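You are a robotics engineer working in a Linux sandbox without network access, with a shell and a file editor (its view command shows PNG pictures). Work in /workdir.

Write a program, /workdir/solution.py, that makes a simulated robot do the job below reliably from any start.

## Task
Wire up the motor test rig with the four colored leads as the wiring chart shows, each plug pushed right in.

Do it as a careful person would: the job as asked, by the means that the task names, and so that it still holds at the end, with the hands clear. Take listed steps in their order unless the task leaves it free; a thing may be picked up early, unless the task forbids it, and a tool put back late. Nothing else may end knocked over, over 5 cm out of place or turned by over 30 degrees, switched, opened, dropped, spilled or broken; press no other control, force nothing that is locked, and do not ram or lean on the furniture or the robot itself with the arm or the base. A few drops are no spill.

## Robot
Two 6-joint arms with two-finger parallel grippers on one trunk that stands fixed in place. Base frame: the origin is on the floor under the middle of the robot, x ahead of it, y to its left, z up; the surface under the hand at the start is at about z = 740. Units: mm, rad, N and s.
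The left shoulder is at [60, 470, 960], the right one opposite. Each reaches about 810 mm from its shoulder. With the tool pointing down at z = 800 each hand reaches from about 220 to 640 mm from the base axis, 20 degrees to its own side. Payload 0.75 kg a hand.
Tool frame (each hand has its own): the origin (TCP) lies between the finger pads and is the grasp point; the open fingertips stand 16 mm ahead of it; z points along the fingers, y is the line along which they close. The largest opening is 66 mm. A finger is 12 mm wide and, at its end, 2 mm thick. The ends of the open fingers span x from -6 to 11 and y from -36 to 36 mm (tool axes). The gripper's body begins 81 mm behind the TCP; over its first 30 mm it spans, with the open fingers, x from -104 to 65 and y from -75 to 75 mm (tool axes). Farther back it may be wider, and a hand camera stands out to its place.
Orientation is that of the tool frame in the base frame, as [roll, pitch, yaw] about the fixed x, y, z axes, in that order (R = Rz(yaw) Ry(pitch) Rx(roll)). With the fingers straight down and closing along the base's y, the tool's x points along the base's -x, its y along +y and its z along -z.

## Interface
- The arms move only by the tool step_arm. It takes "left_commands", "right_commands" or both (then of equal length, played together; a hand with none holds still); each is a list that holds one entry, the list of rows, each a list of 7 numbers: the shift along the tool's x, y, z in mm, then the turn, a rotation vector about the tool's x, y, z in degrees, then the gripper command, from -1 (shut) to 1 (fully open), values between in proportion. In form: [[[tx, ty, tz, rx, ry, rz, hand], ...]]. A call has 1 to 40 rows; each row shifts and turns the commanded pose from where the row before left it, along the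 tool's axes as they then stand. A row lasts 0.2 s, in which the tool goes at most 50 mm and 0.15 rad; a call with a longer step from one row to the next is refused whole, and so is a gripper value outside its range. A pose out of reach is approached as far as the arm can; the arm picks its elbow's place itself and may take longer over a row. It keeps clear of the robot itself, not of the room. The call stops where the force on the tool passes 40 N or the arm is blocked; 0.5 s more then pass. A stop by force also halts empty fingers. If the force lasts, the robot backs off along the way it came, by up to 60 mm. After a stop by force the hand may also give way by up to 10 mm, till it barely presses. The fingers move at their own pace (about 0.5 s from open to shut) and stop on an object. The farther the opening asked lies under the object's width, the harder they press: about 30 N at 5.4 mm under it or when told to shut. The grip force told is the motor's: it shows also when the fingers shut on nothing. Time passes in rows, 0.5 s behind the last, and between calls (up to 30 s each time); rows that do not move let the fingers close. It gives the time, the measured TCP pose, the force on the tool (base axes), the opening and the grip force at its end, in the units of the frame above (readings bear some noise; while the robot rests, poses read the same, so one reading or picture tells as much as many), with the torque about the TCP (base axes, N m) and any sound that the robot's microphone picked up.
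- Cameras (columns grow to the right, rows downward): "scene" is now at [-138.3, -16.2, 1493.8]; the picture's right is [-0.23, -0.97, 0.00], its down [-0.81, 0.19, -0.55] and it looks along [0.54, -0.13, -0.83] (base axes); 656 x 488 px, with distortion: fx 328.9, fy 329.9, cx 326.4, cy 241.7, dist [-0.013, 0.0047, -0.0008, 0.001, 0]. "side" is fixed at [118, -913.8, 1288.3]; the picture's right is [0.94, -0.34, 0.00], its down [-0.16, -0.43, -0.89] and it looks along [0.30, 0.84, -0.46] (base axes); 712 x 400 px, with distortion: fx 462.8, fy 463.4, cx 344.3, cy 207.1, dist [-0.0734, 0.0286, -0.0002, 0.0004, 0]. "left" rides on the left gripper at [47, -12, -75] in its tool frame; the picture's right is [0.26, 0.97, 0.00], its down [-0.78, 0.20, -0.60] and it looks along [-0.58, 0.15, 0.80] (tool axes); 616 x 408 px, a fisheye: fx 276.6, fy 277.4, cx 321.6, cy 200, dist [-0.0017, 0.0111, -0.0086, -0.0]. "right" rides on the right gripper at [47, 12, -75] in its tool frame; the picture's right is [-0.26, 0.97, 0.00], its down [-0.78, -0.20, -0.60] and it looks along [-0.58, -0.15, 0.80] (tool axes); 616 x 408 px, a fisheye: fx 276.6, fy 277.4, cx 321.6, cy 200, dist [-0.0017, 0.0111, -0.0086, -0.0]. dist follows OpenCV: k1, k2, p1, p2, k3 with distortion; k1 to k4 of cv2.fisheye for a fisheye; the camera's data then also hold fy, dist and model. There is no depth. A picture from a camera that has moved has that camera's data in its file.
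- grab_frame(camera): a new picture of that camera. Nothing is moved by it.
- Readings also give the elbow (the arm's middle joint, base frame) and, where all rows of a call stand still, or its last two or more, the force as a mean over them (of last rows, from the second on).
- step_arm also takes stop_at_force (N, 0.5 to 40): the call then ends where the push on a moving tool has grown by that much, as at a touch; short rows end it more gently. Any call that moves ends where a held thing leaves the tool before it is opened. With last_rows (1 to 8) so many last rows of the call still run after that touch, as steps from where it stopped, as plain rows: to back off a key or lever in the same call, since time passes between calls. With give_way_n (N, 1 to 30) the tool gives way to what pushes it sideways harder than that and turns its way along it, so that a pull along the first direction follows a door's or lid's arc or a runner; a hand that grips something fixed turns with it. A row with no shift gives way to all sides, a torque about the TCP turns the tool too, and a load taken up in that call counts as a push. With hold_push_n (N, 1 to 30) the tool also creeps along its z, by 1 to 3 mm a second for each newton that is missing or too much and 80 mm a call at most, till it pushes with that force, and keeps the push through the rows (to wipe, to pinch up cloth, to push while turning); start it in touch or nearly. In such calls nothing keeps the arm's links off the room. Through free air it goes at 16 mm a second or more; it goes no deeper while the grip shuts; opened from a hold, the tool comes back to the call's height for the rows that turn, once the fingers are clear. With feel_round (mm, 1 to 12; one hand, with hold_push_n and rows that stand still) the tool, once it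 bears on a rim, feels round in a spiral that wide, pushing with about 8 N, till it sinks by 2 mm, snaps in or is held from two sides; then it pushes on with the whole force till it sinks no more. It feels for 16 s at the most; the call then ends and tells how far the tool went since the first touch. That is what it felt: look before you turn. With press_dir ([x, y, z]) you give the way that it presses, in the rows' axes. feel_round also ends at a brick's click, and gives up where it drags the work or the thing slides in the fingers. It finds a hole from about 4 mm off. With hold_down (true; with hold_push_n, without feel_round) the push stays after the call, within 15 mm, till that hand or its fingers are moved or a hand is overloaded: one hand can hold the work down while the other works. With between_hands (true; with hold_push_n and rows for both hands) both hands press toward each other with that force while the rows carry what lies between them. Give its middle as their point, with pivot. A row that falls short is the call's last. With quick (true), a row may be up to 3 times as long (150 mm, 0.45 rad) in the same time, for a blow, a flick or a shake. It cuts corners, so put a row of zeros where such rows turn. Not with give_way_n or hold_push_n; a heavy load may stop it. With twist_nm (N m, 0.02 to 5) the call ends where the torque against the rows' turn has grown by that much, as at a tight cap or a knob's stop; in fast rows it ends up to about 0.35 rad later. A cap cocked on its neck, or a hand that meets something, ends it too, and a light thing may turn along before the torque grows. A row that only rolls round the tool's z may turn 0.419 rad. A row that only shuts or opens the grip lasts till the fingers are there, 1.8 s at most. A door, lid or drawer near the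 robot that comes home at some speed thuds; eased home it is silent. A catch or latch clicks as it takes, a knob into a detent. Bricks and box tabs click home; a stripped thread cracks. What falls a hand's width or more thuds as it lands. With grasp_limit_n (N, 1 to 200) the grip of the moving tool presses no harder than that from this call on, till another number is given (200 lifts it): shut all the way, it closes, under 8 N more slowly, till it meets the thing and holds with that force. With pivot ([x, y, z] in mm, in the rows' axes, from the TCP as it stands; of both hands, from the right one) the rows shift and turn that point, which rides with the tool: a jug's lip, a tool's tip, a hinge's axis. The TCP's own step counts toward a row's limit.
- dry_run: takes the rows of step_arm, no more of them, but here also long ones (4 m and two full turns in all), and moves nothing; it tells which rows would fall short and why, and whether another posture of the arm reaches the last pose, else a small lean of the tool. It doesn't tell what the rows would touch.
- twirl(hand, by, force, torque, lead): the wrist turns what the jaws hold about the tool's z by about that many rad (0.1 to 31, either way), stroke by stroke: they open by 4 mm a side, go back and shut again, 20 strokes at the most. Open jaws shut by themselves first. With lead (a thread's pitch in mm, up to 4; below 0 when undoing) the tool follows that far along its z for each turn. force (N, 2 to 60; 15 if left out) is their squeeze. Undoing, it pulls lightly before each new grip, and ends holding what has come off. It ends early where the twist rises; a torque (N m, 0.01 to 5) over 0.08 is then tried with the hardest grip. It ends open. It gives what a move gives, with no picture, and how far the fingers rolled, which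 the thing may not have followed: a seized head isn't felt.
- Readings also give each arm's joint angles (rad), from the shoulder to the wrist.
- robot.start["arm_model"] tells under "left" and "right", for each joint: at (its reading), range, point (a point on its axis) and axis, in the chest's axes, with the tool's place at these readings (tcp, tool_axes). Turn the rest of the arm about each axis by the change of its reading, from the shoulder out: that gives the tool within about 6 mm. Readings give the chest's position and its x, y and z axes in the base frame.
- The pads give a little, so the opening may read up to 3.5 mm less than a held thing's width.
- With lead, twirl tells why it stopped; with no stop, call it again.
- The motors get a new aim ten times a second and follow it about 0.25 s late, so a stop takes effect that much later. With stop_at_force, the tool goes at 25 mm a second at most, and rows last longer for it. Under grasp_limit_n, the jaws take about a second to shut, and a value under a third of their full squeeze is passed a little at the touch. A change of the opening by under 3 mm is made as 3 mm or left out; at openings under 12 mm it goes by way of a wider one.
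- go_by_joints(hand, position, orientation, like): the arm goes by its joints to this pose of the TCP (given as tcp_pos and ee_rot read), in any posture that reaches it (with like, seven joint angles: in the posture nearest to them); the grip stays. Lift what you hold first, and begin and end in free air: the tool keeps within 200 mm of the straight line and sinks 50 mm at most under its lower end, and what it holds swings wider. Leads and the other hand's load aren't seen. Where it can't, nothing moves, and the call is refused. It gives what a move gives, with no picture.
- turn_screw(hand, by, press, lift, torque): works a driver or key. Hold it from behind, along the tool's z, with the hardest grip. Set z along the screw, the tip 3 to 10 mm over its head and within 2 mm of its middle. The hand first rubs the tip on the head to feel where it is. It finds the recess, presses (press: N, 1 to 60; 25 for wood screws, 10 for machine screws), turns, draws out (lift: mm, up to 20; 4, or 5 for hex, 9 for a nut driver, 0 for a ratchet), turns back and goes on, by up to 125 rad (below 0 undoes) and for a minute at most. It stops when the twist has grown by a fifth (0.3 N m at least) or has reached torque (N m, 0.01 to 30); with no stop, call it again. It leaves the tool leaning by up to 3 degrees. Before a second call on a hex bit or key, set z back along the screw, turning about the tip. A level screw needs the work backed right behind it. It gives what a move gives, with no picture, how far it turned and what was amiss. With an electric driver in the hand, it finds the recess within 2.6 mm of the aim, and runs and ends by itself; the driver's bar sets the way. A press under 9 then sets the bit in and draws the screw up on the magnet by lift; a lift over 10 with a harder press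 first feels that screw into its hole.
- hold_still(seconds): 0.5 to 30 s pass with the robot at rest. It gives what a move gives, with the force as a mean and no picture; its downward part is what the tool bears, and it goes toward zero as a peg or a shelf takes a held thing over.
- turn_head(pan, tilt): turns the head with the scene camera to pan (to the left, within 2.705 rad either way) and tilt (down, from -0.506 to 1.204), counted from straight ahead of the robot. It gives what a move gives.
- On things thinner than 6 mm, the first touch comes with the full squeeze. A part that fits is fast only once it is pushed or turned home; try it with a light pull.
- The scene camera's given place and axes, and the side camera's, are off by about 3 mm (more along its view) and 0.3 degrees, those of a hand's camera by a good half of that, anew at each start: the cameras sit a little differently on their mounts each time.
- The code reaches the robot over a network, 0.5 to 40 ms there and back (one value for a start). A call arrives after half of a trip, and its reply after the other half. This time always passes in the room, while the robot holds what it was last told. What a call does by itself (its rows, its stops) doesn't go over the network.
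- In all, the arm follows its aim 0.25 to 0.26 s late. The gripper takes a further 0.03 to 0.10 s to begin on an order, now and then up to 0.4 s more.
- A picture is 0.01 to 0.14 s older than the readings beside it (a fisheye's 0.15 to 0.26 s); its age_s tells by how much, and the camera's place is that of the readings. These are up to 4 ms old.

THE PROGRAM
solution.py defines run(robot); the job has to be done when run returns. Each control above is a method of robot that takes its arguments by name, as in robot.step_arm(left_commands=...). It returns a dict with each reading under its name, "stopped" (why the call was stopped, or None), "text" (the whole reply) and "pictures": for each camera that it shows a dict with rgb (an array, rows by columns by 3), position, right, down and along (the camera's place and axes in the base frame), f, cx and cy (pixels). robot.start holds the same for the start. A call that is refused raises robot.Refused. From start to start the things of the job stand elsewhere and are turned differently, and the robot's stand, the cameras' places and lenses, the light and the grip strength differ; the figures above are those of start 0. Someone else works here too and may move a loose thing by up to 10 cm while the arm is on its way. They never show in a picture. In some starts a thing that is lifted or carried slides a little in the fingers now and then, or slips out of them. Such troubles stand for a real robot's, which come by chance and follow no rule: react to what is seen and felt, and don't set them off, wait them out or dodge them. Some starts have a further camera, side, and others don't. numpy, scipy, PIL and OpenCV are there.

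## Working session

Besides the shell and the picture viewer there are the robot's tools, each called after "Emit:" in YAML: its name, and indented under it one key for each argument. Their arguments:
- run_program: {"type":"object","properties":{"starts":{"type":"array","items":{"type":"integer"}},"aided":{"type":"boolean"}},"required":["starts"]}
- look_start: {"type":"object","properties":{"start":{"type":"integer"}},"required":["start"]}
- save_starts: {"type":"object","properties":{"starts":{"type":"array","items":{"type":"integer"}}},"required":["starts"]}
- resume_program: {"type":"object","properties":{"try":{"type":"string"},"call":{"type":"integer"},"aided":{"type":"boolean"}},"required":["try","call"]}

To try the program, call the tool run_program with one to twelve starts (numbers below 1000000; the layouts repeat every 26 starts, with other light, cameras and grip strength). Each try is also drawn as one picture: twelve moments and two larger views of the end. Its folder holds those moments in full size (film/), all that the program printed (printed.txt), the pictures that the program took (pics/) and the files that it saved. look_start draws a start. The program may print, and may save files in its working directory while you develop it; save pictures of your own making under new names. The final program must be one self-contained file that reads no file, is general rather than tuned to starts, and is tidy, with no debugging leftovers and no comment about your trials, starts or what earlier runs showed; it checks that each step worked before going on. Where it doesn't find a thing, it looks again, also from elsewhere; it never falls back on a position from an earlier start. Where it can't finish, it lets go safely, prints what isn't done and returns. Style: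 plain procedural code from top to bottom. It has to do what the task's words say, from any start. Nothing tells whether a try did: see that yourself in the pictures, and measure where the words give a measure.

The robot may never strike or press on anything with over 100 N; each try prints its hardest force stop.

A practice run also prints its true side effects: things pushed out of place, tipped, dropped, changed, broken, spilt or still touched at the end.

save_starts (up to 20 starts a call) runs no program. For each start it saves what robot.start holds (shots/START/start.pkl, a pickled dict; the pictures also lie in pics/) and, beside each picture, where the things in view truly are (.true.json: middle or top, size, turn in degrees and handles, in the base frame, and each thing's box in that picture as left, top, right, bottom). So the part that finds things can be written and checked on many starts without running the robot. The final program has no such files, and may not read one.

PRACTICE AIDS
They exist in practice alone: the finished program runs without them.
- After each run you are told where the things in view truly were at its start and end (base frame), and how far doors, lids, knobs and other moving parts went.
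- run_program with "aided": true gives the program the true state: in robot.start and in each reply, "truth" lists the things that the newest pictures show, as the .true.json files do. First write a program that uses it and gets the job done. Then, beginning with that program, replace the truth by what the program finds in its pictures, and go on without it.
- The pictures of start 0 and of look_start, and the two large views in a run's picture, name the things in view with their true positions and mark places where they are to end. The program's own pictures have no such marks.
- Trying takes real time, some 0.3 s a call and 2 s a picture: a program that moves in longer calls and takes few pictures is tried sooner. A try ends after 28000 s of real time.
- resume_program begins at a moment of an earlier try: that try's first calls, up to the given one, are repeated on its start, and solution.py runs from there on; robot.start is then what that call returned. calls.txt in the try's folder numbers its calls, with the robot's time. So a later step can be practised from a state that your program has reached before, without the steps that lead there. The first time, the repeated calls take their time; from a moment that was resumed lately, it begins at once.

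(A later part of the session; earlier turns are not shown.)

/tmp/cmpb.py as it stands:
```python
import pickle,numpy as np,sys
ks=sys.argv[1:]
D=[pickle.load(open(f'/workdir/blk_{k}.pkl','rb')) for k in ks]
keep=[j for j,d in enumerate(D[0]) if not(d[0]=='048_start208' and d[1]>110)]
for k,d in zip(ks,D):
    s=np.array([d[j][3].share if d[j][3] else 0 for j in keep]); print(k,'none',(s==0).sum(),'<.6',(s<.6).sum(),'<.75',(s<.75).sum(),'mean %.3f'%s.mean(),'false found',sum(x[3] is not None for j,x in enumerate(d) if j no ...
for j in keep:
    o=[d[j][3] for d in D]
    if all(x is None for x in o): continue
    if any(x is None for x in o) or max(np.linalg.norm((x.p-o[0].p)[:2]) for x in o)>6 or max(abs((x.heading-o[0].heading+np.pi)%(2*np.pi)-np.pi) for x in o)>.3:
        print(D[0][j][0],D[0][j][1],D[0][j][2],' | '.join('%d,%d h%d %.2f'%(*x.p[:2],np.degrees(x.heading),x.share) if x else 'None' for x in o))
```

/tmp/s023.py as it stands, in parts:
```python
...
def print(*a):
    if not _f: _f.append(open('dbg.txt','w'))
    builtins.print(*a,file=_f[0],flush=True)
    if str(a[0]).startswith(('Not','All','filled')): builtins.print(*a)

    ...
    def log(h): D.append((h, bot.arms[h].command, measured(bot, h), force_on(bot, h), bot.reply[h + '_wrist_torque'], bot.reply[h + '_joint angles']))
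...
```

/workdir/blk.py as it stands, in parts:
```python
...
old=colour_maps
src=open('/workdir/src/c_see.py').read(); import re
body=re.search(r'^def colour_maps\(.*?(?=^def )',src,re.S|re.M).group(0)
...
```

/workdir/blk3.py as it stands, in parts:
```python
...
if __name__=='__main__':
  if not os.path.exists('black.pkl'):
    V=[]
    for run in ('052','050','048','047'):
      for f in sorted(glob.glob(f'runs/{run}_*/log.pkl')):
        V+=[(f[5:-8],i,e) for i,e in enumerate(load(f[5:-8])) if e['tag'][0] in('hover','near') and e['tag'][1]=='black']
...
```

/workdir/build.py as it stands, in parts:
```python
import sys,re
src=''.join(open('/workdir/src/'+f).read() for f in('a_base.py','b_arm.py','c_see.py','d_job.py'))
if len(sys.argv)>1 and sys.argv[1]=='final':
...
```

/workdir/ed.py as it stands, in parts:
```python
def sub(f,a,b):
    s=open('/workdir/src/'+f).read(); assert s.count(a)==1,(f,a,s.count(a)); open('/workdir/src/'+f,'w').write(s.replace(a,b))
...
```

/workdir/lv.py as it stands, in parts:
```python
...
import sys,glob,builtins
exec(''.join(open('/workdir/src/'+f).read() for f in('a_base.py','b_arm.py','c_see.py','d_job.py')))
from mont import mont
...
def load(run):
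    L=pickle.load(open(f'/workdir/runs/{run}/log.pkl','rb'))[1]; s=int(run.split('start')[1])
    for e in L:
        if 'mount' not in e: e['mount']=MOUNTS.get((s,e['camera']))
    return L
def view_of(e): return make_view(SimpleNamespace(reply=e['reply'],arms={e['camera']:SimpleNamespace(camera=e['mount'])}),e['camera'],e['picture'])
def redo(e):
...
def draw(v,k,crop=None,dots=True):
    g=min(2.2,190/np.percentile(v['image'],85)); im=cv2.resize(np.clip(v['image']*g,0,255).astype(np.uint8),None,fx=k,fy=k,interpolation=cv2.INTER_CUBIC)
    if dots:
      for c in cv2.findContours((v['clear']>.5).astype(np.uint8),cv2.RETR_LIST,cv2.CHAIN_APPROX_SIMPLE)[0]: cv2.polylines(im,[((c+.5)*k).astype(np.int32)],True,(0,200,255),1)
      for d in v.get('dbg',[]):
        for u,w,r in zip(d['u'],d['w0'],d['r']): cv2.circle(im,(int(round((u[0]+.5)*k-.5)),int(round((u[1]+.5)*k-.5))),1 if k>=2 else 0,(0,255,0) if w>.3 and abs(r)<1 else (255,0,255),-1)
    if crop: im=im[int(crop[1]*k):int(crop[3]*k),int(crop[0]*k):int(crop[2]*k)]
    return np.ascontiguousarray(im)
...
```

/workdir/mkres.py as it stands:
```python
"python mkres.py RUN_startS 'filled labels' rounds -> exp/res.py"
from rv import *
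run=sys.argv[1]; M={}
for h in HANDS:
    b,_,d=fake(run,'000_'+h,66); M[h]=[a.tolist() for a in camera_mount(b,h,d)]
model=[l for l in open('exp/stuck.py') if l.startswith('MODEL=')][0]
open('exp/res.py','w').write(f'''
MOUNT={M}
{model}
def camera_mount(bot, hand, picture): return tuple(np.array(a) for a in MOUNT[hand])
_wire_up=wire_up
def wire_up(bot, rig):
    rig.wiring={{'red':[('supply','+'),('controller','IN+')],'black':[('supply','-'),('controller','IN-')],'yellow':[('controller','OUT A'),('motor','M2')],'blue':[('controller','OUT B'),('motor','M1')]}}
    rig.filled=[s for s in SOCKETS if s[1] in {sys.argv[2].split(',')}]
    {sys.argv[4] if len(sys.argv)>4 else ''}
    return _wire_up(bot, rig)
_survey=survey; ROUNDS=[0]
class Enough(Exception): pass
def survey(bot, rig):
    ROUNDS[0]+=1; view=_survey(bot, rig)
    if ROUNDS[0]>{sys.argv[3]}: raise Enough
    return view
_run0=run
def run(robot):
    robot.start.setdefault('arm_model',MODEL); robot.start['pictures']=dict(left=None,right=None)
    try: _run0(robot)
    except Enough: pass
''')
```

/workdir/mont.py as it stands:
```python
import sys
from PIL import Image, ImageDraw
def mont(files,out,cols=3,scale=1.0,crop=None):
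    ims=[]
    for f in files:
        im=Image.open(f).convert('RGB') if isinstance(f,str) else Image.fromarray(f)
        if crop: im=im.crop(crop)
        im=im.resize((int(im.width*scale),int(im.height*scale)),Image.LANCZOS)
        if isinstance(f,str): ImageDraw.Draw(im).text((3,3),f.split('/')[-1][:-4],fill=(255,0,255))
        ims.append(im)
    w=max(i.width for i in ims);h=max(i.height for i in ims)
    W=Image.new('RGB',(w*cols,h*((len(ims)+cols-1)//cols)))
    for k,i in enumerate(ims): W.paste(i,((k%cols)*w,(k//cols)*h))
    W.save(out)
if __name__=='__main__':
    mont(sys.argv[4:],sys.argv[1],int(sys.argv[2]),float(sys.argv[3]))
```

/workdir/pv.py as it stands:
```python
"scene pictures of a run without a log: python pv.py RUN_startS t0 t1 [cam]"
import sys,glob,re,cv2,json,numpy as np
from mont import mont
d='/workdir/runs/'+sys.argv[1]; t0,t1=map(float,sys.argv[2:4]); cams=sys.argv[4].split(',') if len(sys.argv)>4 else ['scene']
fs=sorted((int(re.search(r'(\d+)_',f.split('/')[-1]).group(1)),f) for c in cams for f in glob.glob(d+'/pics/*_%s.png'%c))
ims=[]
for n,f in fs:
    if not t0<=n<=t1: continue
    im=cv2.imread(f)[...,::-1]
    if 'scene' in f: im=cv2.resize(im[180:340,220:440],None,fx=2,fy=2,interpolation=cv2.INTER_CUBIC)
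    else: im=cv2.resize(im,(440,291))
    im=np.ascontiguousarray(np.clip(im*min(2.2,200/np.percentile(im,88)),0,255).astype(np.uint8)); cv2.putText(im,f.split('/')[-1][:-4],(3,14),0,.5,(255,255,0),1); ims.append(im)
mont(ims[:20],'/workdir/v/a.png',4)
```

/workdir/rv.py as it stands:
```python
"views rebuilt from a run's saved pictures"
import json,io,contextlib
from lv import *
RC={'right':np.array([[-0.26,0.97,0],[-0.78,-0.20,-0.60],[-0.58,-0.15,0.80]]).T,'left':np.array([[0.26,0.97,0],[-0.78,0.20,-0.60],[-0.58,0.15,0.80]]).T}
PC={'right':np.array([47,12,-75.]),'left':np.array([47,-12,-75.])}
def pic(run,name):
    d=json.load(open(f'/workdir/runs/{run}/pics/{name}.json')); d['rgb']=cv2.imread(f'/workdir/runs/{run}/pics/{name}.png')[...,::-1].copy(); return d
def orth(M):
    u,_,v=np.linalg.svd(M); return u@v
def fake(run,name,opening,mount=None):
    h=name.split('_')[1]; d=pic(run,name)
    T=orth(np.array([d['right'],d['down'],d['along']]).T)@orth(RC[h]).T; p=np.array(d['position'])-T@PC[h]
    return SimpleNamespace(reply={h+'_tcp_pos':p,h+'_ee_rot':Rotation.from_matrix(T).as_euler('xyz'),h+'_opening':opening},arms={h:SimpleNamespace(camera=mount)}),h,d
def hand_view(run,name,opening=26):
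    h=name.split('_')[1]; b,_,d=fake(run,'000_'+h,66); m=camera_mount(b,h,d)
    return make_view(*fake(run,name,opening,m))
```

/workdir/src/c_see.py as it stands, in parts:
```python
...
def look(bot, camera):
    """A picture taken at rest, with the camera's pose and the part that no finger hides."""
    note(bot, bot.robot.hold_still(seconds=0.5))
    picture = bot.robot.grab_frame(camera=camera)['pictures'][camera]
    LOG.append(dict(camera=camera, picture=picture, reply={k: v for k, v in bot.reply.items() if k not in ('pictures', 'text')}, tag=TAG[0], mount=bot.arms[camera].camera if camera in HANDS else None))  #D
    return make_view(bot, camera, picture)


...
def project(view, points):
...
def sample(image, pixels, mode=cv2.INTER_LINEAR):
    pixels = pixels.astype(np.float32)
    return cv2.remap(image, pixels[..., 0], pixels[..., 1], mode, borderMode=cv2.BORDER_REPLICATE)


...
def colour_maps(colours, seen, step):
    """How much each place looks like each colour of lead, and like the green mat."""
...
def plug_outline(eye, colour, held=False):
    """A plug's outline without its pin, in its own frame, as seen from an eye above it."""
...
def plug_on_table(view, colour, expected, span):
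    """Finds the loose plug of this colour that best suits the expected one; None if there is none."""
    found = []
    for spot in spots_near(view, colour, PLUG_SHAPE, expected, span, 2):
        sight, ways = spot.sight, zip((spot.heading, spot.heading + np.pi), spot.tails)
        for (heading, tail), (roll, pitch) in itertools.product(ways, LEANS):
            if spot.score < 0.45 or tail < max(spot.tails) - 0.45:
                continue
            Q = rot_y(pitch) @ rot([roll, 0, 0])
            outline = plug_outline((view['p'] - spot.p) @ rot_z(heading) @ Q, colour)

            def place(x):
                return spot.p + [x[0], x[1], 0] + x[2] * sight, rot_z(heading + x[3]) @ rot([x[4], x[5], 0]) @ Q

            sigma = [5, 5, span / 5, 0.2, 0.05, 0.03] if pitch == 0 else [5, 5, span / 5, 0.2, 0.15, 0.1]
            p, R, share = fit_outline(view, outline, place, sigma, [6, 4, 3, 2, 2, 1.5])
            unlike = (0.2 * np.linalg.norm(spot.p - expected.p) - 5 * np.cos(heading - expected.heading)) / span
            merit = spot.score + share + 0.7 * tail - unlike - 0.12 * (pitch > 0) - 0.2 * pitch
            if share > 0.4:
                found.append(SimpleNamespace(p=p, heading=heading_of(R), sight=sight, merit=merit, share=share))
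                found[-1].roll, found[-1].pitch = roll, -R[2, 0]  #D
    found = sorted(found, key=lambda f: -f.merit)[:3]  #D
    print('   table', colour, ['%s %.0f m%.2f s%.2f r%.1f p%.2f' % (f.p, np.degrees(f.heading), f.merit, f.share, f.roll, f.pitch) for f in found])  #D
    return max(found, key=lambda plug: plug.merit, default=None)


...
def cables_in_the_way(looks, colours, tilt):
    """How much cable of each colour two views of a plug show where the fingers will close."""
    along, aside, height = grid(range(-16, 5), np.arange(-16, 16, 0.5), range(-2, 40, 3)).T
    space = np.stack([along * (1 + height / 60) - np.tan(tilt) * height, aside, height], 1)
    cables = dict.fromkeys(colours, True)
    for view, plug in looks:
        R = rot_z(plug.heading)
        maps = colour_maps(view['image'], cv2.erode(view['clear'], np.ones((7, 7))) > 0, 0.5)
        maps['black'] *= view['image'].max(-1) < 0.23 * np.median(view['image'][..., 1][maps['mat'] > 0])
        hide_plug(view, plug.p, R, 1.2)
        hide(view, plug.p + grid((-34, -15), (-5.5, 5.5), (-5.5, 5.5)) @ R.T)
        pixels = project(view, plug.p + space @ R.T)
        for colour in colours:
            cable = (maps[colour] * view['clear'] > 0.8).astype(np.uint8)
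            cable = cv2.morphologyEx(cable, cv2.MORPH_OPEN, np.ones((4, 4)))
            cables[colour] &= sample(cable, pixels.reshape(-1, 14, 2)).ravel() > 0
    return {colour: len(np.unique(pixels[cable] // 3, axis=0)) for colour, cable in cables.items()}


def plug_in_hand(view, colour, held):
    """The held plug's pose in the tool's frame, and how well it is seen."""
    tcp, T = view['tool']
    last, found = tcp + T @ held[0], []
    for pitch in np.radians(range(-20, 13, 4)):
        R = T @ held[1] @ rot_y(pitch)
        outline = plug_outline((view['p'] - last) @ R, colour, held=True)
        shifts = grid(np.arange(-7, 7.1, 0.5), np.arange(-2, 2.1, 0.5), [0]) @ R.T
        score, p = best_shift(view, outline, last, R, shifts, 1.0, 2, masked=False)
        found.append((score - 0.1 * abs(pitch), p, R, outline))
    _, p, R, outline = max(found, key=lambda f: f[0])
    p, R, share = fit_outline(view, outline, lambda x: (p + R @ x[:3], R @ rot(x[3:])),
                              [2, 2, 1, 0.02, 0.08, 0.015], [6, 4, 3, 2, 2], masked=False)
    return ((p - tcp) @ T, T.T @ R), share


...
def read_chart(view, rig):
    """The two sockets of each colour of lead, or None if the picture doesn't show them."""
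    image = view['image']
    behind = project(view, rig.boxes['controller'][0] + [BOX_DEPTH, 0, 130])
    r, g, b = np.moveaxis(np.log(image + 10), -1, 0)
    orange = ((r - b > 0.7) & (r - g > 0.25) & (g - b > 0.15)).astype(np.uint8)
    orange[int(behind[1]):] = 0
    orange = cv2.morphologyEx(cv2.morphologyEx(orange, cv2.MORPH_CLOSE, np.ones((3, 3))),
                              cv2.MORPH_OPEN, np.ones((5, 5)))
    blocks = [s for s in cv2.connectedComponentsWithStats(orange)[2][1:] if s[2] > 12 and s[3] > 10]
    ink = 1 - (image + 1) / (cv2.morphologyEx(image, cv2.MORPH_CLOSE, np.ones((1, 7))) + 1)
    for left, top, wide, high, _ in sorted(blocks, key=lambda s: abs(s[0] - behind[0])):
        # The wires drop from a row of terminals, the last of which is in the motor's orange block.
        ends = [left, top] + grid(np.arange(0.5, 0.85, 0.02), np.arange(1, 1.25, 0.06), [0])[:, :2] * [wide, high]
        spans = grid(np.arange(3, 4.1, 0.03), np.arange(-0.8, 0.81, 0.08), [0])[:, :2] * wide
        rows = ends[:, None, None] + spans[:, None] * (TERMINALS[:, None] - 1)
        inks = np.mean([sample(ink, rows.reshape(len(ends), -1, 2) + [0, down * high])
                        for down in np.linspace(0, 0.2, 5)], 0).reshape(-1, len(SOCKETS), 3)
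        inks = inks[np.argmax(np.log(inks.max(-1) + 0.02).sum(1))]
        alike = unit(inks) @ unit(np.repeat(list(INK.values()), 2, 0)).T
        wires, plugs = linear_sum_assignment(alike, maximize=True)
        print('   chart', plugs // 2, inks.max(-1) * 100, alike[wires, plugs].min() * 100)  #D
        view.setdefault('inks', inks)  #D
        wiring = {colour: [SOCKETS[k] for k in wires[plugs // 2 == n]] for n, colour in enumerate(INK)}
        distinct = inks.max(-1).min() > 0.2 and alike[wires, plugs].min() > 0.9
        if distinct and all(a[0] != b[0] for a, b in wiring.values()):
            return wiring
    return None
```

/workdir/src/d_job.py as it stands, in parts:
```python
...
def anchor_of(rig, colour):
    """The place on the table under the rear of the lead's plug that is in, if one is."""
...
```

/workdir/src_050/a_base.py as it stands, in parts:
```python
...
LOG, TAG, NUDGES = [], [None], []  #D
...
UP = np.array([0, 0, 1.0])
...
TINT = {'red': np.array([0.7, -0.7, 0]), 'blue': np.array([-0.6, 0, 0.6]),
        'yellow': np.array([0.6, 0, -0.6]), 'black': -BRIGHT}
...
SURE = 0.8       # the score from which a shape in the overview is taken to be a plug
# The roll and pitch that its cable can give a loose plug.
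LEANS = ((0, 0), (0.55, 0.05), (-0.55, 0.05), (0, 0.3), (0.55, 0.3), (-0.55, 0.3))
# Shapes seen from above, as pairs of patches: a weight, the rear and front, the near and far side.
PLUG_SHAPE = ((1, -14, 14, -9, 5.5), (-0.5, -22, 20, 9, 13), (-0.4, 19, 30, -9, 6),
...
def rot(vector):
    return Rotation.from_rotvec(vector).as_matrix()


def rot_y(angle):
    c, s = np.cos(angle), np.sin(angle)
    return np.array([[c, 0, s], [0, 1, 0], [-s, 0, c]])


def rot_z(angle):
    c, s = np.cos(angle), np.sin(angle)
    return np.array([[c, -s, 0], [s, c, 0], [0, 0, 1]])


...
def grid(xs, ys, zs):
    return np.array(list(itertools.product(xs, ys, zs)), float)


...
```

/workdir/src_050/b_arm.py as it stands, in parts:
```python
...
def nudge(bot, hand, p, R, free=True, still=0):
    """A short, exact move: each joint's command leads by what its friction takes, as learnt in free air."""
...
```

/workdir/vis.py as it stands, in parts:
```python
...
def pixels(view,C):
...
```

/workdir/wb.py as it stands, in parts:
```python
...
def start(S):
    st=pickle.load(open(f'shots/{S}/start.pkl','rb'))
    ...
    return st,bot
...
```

View /workdir/v/a.png

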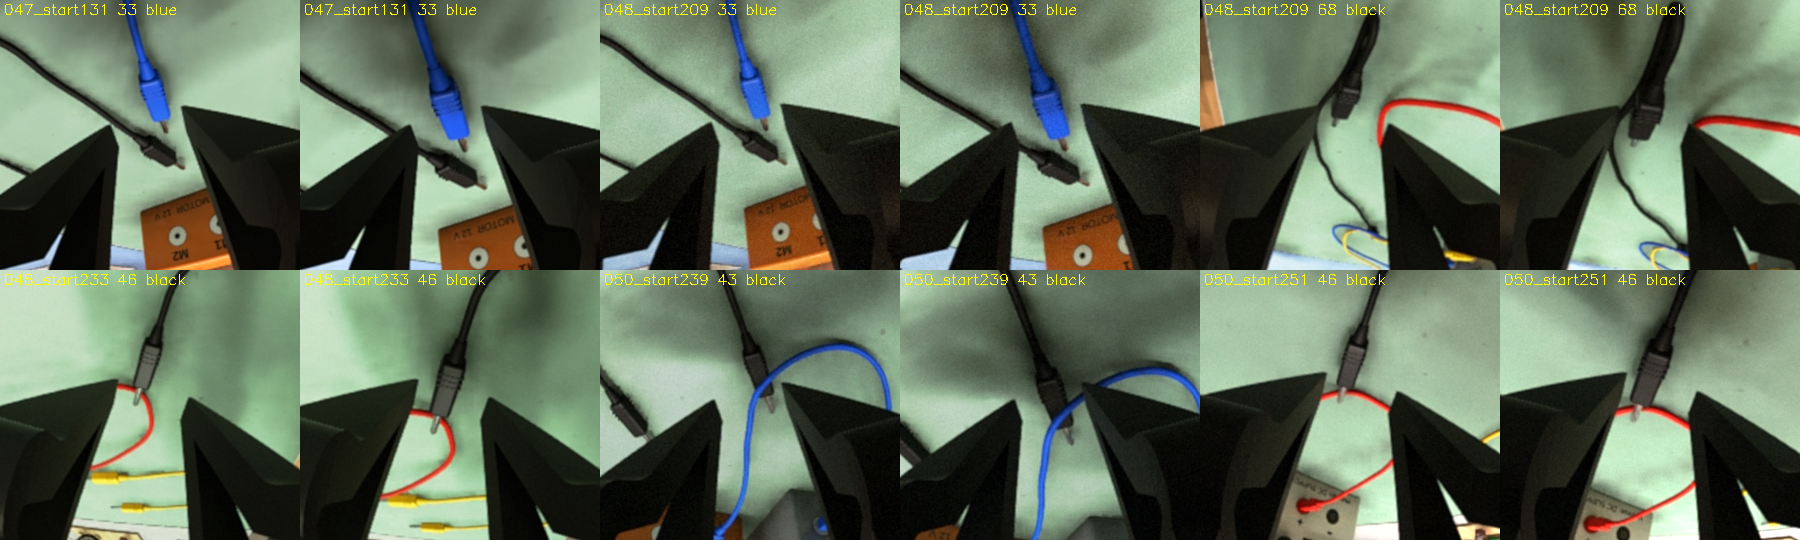

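```bash
cd /workdir; python - <<'E'
from ed import *
sub('c_see.py',"""    cables = dict.fromkeys(colours, True)
    for view, plug in looks:
""","""    cables = dict.fromkeys(colours, True)
    # By the second view, a finger may have pushed a high cable aside.
    for (view, plug), play in zip(looks, (1, 13)):
""")
sub('c_see.py',"""            cables[colour] &= sample(cable, pixels.reshape(-1, 14, 2)).ravel() > 0
""","""            low, high = (sample(cv2.dilate(cable, np.ones((1, width))), pixels.reshape(-1, 14, 2)).ravel()
                         for width in (1, play))
            cables[colour] &= np.where(height > 20, high, low) > 0
""")
E
sed -n 377,399p runs/051_start311/calls.txt | tr '\n' ';'
cat > exp/peek.py <<'E'

def run(robot):
    robot.hold_still(seconds=.5); r=robot.grab_frame(camera='right'); print(robot.start['right_tcp_pos'],robot.start['right_opening'])
    robot.start['arm_model']=None
E
python build.py exp/peek.py
```

```text
377 505.2 s grab_frame;378 506.7 s step_arm;379 507.8 s step_arm;380 508.9 s step_arm;381 510.1 s step_arm;382 511.2 s step_arm;383 512.3 s step_arm;384 513.2 s step_arm;385 514.1 s step_arm;386 514.9 s step_arm;387 516.4 s step_arm;388 517.7 s step_arm;389 521.0 s step_arm;390 522.1 s step_arm;391 522.8 s step_arm;392 523.5 s step_arm;393 524.7 s step_arm;394 525.8 s step_arm;395 526.9 s step_arm;396 528.4 s step_arm;397 529.3 s step_arm;398 533.9 s step_arm;399 534.9 s hold_still;
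```

Emit:
resume_program:
  try: "051_start311"
  call: 388

```text
start 311: the program ran to its end; ended at 519 s after 2 calls; force stops 0; side effects: rig black lead a is still touched; rig blue lead is still touched; picture: runs/053_start311/film.png
truly, at the start (base frame, mm): red lead middle [297.0, 74.0, 743.0]; red plug middle [383.0, 155.0, 745.0], turned -69.0 degrees; red plug middle [415.0, 71.0, 745.0], turned -69.0 degrees; black lead middle [305.0, -197.0, 743.0]; black plug middle [422.0, -204.0, 745.0], turned -116.0 degrees; black plug middle [383.0, -285.0, 745.0], turned -116.0 degrees; yellow lead middle [270.0, 231.0, 743.0]; yellow plug middle [371.0, 290.0, 745.0], turned -82.0 degrees; yellow plug middle [383.0, 201.0, 745.0], turned -82.0 degrees; blue lead middle [264.0, -79.0, 743.0]; blue plug middle [351.0, 0.0, 745.0], turned -71.0 degrees; blue plug middle [381.0, -85.0, 745.0], turned -71.0 degrees; bench supply middle [544.0, 206.0, 796.0], turned -74.0 degrees; speed controller middle [556.0, -10.0, 789.0], turned -85.0 degrees; motor stand middle [536.0, -211.0, 806.0], turned -92.0 degrees; distance sensor middle [418.0, 475.0, 763.0], turned -90.0 degrees
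truly, at the end (base frame, mm): red lead middle [374.0, 101.0, 761.0]; red plug middle [481.0, 165.0, 780.0], turned -74.0 degrees; red plug middle [476.0, 59.0, 780.0], turned -87.0 degrees; black lead middle [293.0, -104.0, 760.0]; black plug middle [422.0, -180.0, 779.0], turned 72.0 degrees; black plug middle [312.0, 46.0, 748.0], turned 166.0 degrees; yellow lead middle [270.0, 231.0, 743.0]; yellow plug middle [371.0, 290.0, 745.0], turned -82.0 degrees; yellow plug middle [383.0, 201.0, 745.0], turned -82.0 degrees; blue lead middle [366.0, -127.0, 775.0]; blue plug middle [484.0, -85.0, 780.0], turned -86.0 degrees; blue plug middle [459.0, -186.0, 782.0], turned -92.0 degrees; motor stand middle [536.0, -211.0, 806.0], turned -92.0 degrees; speed controller middle [557.0, -9.0, 789.0], turned -87.0 degrees; rover controller middle [289.0, 503.0, 749.0], turned -98.0 degrees; distance sensor middle [418.0, 475.0, 763.0], turned -90.0 degrees
truly, parts that move: motor pinion turns from 0 (shut) to 360 (open) degrees: 0 at the start, 0 to 0 on the way, 0 at the end
```

```bash
cd /workdir; cat runs/053_start311/dbg.txt; ls runs/053_start311/pics | tail -4; python - <<'E'
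import cv2,glob,numpy as np
f=sorted(glob.glob('runs/053_start311/pics/*_right.png'))[-1]; im=cv2.imread(f)
cv2.imwrite('v/a.png',cv2.resize(np.clip(im*1.5,0,255).astype(np.uint8),None,fx=1.6,fy=1.6))
E
```

```text
[403.1, -180.1, 794.7] 10.0
436_right.json
436_right.png
```

View /workdir/v/a.png

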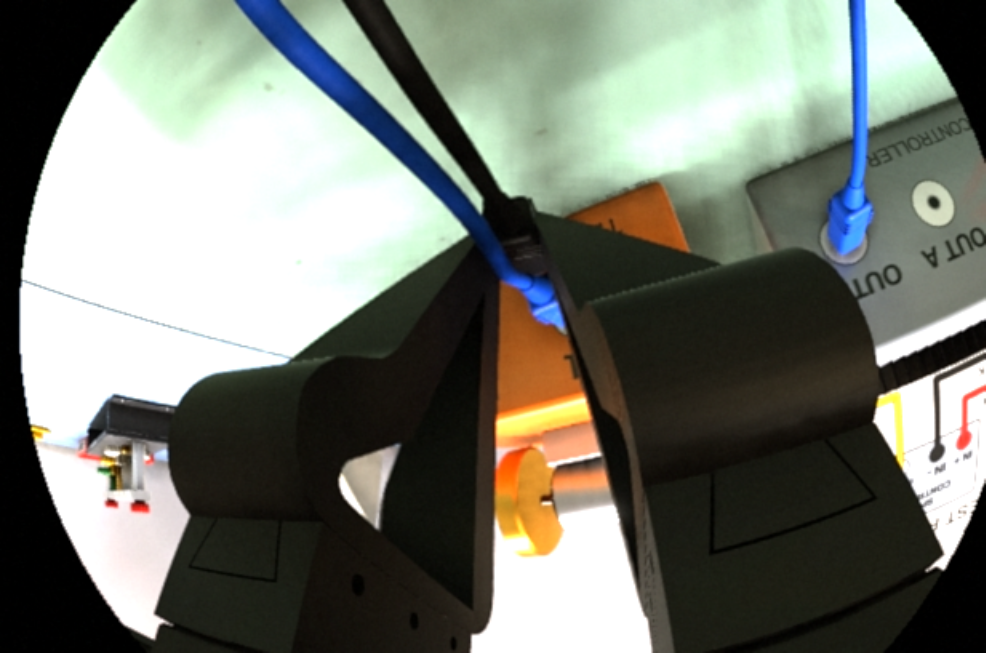

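```bash
cd /workdir; python - <<'E'
from ed import *
sub('c_see.py',"""def plug_in_hand(view, colour, held):""","""def caught_cables(view, colours):
    \"\"\"Those of the colours whose cable runs between the shut fingers, over the plug.\"\"\"
    tcp, T = view['tool']
    maps = colour_maps(view['image'], np.ones_like(view['clear'], bool), 1.0)
    pixels = project(view, tcp + grid(range(3, 13), np.arange(-7, 7.1, 0.5), [3]) @ T.T)[None]
    view['caught'] = {c: round(float(sample(maps[c], pixels).mean()), 3) for c in colours}, pixels  #D
    return [colour for colour in colours if sample(maps[colour], pixels).mean() > 0.08]


def plug_in_hand(view, colour, held):""")
E
cat > cg.py <<'E'
from rv import *
import shutil
R=[]
for run in sys.argv[1:]:
  for f in sorted(glob.glob(f'runs/{run}_*/log.pkl')):
    L=load(f[5:-8])
    for i,e in enumerate(L):
        if e['tag'][0]=='box' and L[i-1]['tag'][0]=='near' or e['tag'][0]=='held' and L[i-1]['tag'][0]=='box':
            c=next(x['tag'][1] for x in L[i::-1] if x['tag'][0] in('near','held'))
            if e['reply'][e['camera']+'_opening']>12 or e['reply'][e['camera']+'_opening']<7: continue
            v=view_of(e); caught_cables(v,[k for k in TINT if k not in(c,'black')]); m=max(v['caught'][0].values())
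            im=draw(v,2,(260,90,380,230),False); cv2.polylines(im,[cv2.convexHull(((v['caught'][1][0]-[260,90])*2).astype(np.int32))],True,(0,255,0),1); cv2.putText(im,f"{f[5:-8]} {i} {m:.2f}",(3,14),0,.5,(255,255,0),1)
            R.append((m,im))
R.sort(key=lambda r:-r[0]); print('N',len(R),[r[0] for r in R[:25]])
for x in('png','json'): shutil.copy('runs/053_start311/pics/436_right.'+x,'runs/051_start311/pics/9999_right.'+x)
v=hand_view('051_start311','9999_right',10); print(caught_cables(v,['red','blue','yellow']),v['caught'][0])
im=draw(v,2,(260,90,380,230),False); cv2.polylines(im,[cv2.convexHull(((v['caught'][1][0]-[260,90])*2).astype(np.int32))],True,(0,255,0),1)
mont([im]+[r[1] for r in R[:15]],'v/a.png',8)
E
python cg.py 047 048 050 | tail -3
```

```text
N 296 [0.023, 0.02, 0.02, 0.012, 0.011, 0.011, 0.007, 0.006, 0.006, 0.006, 0.005, 0.004, 0.004, 0.004, 0.004, 0.003, 0.003, 0.003, 0.003, 0.003, 0.002, 0.002, 0.002, 0.002, 0.002]
mount right [ 46.8  11.1 -74.8] 0.97
['blue'] {'red': 0.0, 'blue': 0.143, 'yellow': 0.0}
```

View /workdir/v/a.png

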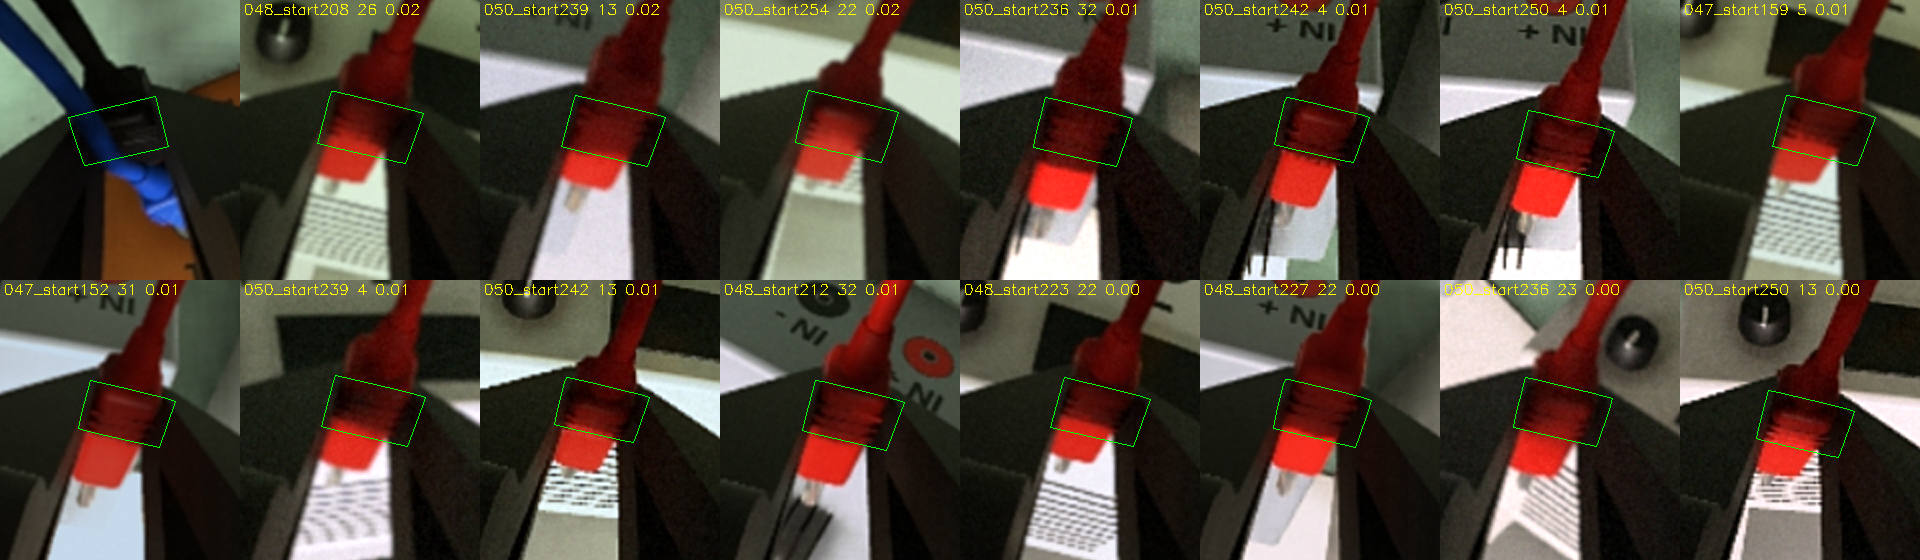

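```bash
cd /workdir; rm runs/051_start311/pics/9999_*; python - <<'E'
from ed import *
sub('c_see.py',"mean() > 0.08]","mean() > 0.06]")
sub('d_job.py',"""        return None
    return (move.target.p - tcp) @ T * [1, 0, 1], T.T @ axes
""","""        return None
    # Carried along, a lead that is plugged in would drag its box.
    tied = [other for other in TINT if other not in (colour, 'black') and anchor_of(rig, other) is not None]
    TAG[0] = ('lifted', colour)  #D
    caught = tied and caught_cables(look(bot, hand), tied)
    if caught:
        print('   caught', caught)  #D
        rig.in_the_way = caught[0]
        nudge(bot, hand, tcp + 3 * UP, T, free=False)
        return None
    return (move.target.p - tcp) @ T * [1, 0, 1], T.T @ axes
""")
E
cat > blk4.py <<'E'
import lv,io,contextlib,re
from lv import *
src=open('/workdir/src/c_see.py').read()
body=re.search(r'^def plug_on_table\(.*?(?=^def )',src,re.S|re.M).group(0)
body=body.replace("for (heading, tail), (roll, pitch) in itertools.product(ways, LEANS):","for (heading, tail), (roll, pitch, ahead) in itertools.product(ways, [(*l,0) for l in LEANS]+[(0,0,-7),(0,0,7),(0,0,14)]):")
body=body.replace("return spot.p + [x[0], x[1], 0] + x[2] * sight,","return spot.p + ahead*rot_z(heading)[:,0] + [x[0], x[1], 0] + x[2] * sight,")
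body=body.replace("- 0.2 * pitch\n","- 0.2 * pitch - 0.1*(ahead!=0)\n")
k=sys.argv[1]
if k in('6','8'): exec(body,lv.__dict__)
V=pickle.load(open('black.pkl' if k in'56' else 'col.pkl','rb')); O=[]
for run,i,e in V:
    with contextlib.redirect_stdout(io.StringIO()): O.append(redo(e)[1])
pickle.dump([(v[0],v[1],v[2]['tag'][0],o) for v,o in zip(V,O)],open(f'blk_{k}.pkl','wb'))
E
export OMP_NUM_THREADS=1 OPENBLAS_NUM_THREADS=1; (python blk4.py 5 >/dev/null &); python blk4.py 6 >/dev/null; cd /tmp; python cmpb.py 0 5 6 | awk 'NR<=3'; python cmpb.py 5 6 | tail -n +3
```

```text
0 none 0 <.6 19 <.75 57 mean 0.906 false found 32
5 none 0 <.6 14 <.75 51 mean 0.911 false found 34
6 none 0 <.6 9 <.75 29 mean 0.923 false found 35
052_start311 3 near 296,23 h72 0.73 | 302,42 h75 1.00
052_start311 4 near 300,27 h77 0.67 | 303,44 h75 0.89
052_start311 8 near 299,27 h76 0.72 | 303,41 h74 0.91
052_start311 9 near 300,23 h77 0.60 | 304,43 h74 0.84
050_start239 42 hover 321,-170 h34 0.73 | 330,-164 h32 0.87
050_start239 43 near 322,-167 h30 0.71 | 329,-163 h32 0.87
050_start247 67 near 253,44 h-70 0.56 | 251,50 h-69 0.85
050_start247 68 near 252,46 h-70 0.74 | 250,54 h-69 0.78
048_start212 80 near 274,-48 h-110 0.67 | 278,-40 h-115 0.85
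048_start220 135 hover 288,-76 h-115 0.84 | 291,-68 h-115 1.00
048_start233 41 hover 300,48 h72 0.69 | 298,41 h73 1.00
047_start114 71 near 331,74 h46 0.71 | 327,69 h44 0.85
047_start116 121 near 311,-117 h-112 0.67 | 313,-109 h-106 0.78
047_start116 122 near 310,-118 h-109 0.42 | 312,-110 h-107 0.66
```

```bash
cd /workdir; python - <<'E'
from ed import *
sub('a_base.py',"""# The roll and pitch that its cable can give a loose plug.
LEANS = ((0, 0), (0.55, 0.05), (-0.55, 0.05), (0, 0.3), (0.55, 0.3), (-0.55, 0.3))
""","""# Guesses for a loose plug: the roll and pitch that its cable gives it, and how far ahead of its spot it lies.
GUESSES = ((0, 0, 0), (0, 0, -7), (0, 0, 7), (0, 0, 14), (0.55, 0.05, 0), (-0.55, 0.05, 0),
           (0, 0.3, 0), (0.55, 0.3, 0), (-0.55, 0.3, 0))
""")
sub('c_see.py',"for (heading, tail), (roll, pitch) in itertools.product(ways, LEANS):","for (heading, tail), (roll, pitch, ahead) in itertools.product(ways, GUESSES):")
sub('c_see.py',"""            Q = rot_y(pitch) @ rot([roll, 0, 0])
            outline = plug_outline((view['p'] - spot.p) @ rot_z(heading) @ Q, colour)
""","""            middle, Q = spot.p + ahead * rot_z(heading)[:, 0], rot_y(pitch) @ rot([roll, 0, 0])
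            outline = plug_outline((view['p'] - middle) @ rot_z(heading) @ Q, colour)
""")
sub('c_see.py',"return spot.p + [x[0], x[1], 0] + x[2] * sight,","return middle + [x[0], x[1], 0] + x[2] * sight,")
sub('c_see.py',"- 0.2 * pitch\n","- 0.2 * pitch - 0.1 * (ahead != 0)\n")
E
grep -n LEANS src/*.py
cat > col.py <<'E'
import io,contextlib
from lv import *
T=pickle.load(open('takes.pkl','rb')); n=0; S=[]
for run,i,colour,es,plugs,nxt,dt in T:
    if colour=='black': continue
    for k,(e,a) in enumerate(zip(es,plugs)):
        n+=1
        if a.share>.85 and n%5: continue
        with contextlib.redirect_stdout(io.StringIO()): b=redo(e)[1]
        S.append((a.share,b.share))
        if np.linalg.norm((a.p-b.p)[:2])>3: print('D',run,i+k,colour,a.p,'%.2f'%a.share,b.p,'%.2f'%b.share,nxt,dt)
print('D',len(S),np.mean(S,0))
E
(OMP_NUM_THREADS=1 python col.py 2>&1 | grep '^D\|Error' > /tmp/col.txt &)
python mkres.py 051_start311 '+,IN+,M1,OUT B' 4 "rig.mishaps=[('black',np.array([316,46,745.5]))]*2; rig.relays['black']=1; G=globals(); gate=cables_in_the_way; n=[]; G['cables_in_the_way']=lambda *a: (n.append(1), gate(*a) if len(n)>1 else {'red':0})[1]" && python build.py exp/res.py
```

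```text
mount left [ 48.1 -13.8 -78.6] 0.99
mount right [ 46.8  11.1 -74.8] 0.97
```

Emit:
resume_program:
  try: "051_start311"
  call: 366
  aided: true

```text
start 311: the program ran to its end; ended at 614 s after 101 calls; force stops 0; side effects: none; picture: runs/054_start311/film.png
truly, at the start (base frame, mm): red lead middle [297.0, 74.0, 743.0]; red plug middle [383.0, 155.0, 745.0], turned -69.0 degrees; red plug middle [415.0, 71.0, 745.0], turned -69.0 degrees; black lead middle [305.0, -197.0, 743.0]; black plug middle [422.0, -204.0, 745.0], turned -116.0 degrees; black plug middle [383.0, -285.0, 745.0], turned -116.0 degrees; yellow lead middle [270.0, 231.0, 743.0]; yellow plug middle [371.0, 290.0, 745.0], turned -82.0 degrees; yellow plug middle [383.0, 201.0, 745.0], turned -82.0 degrees; blue lead middle [264.0, -79.0, 743.0]; blue plug middle [351.0, 0.0, 745.0], turned -71.0 degrees; blue plug middle [381.0, -85.0, 745.0], turned -71.0 degrees; bench supply middle [544.0, 206.0, 796.0], turned -74.0 degrees; speed controller middle [556.0, -10.0, 789.0], turned -85.0 degrees; motor stand middle [536.0, -211.0, 806.0], turned -92.0 degrees; distance sensor middle [418.0, 475.0, 763.0], turned -90.0 degrees
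truly, at the end (base frame, mm): red lead middle [366.0, 88.0, 761.0]; red plug middle [481.0, 165.0, 780.0], turned -74.0 degrees; red plug middle [455.0, 28.0, 780.0], turned -79.0 degrees; black lead middle [284.0, -135.0, 743.0]; black plug middle [391.0, -231.0, 746.0], turned 96.0 degrees; black plug middle [309.0, 35.0, 747.0], turned 178.0 degrees; yellow lead middle [270.0, 231.0, 743.0]; yellow plug middle [371.0, 290.0, 745.0], turned -82.0 degrees; yellow plug middle [383.0, 201.0, 745.0], turned -82.0 degrees; blue lead middle [366.0, -209.0, 762.0]; blue plug middle [482.0, -113.0, 780.0], turned -79.0 degrees; blue plug middle [435.0, -239.0, 780.0], turned -70.0 degrees; rover controller middle [289.0, 503.0, 749.0], turned -98.0 degrees; distance sensor middle [418.0, 475.0, 763.0], turned -90.0 degrees; lithium cell middle [424.0, 532.0, 755.0], turned -90.0 degrees; gear motor middle [288.0, 598.0, 751.0], turned -175.0 degrees
truly, parts that move: motor pinion turns from 0 (shut) to 360 (open) degrees: 0 at the start, 0 to 0 on the way, 0 at the end
```

```bash
cd /workdir; cut -c1-200 runs/054_start311/dbg.txt | grep -v '   table'; cat /tmp/col.txt; python pv.py 054_start311 0 2000 scene,right
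```

```text
 box supply [493.6 191.6 740. ] 16 0.82
 box controller [498.7 -11.3 740. ] 3 0.87
 box motor [ 475.7 -206.8  740. ] -3 0.95
== black 496 [(array([320.,  44.]), 60, 1.13), (array([ 434., -178.]), -20, 1.09)]
 plan right [ 434.  -178.   745.5] -20 tilt 0.55 False ('supply', '-') (array([314. , 144. , 745.5]), 60) 11.0
   down [0.6 0.7 1.6] -2.0 [-6.5 -4.3  9.5] 2.3
   grip 9.9 29.7 [1.7 1.6 1.1] [-3.4 -2.   5.2]
   caught ['blue']
RESULT not taken
== black 535 [(array([316.,  44.]), 70, 1.13), (array([ 432., -174.]), -10, 1.02)]
 plan right [ 432.  -174.   745.5] -10 tilt 0.55 False ('supply', '-') (array([314. , 144. , 745.5]), 60) 11.9
   in the way {'blue': 88, 'yellow': 4}
RESULT not taken
== black 551 [(array([316.,  44.]), 70, 1.14), (array([ 422., -172.]), 170, 1.0)]
 plan left [298.  -10.  745.5] -120 tilt 0.4 False None (array([ 270. , -100. ,  745.5]), -120) -3.2
   cable black ['[298.  -10.  745.5] -100 s0.90', '[286.  -39.  745.5] -120 s0.73']
   cable black ['[299.  -12.  745.5] -110 s0.89', '[287.  -40.  745.5] -120 s0.34']
   cable black ['[299.  -12.  745.5] -110 s0.89', '[286.  -41.  745.5] -120 s0.44']
   down [ 0.5 -1.   4.3] 0.5 [-7.2 10.8  7.9] 2.8
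   grip 0.0 23.1 [-0.8 -1.   1.2] [-3.6  7.   5. ]
RESULT tug False
== black 582 [(array([322.,  44.]), 70, 1.09), (array([ 432., -174.]), -10, 1.05)]
 plan right [ 378.  -164.   745.5] -10 tilt 0.4 False None (array([ 330. , -260. ,  745.5]), -10) -2.3
   cable black ['[ 377.  -167.   745.5] -10 s0.91', '[ 407.  -171.   745.5] -10 s0.65']
   cable black ['[ 377.  -168.   745.5] -10 s0.94', '[ 407.  -172.   745.5] -10 s0.40']
   cable black ['[ 378.  -169.   745.5] -10 s0.90', '[ 408.  -173.   745.5] -10 s0.37']
   down [1.5 0.4 0.9] -2.0 [-0.6 -0.9  8.7] 2.9
   grip 2.0 29.4 [ 0.7 -0.4  0.5] [-0.4 -1.6  3.3]
RESULT tug False
 box controller [486.8 -39.  740. ] 11 0.87
 box motor [ 460.  -253.9  740. ] 20 0.88
D 048_start226 134 yellow [332.3  50.6 734.1] 0.71 [330.3  45.9 737.3] 0.87 box 12.899999999999864
D 211 [0.9 0.9]
```

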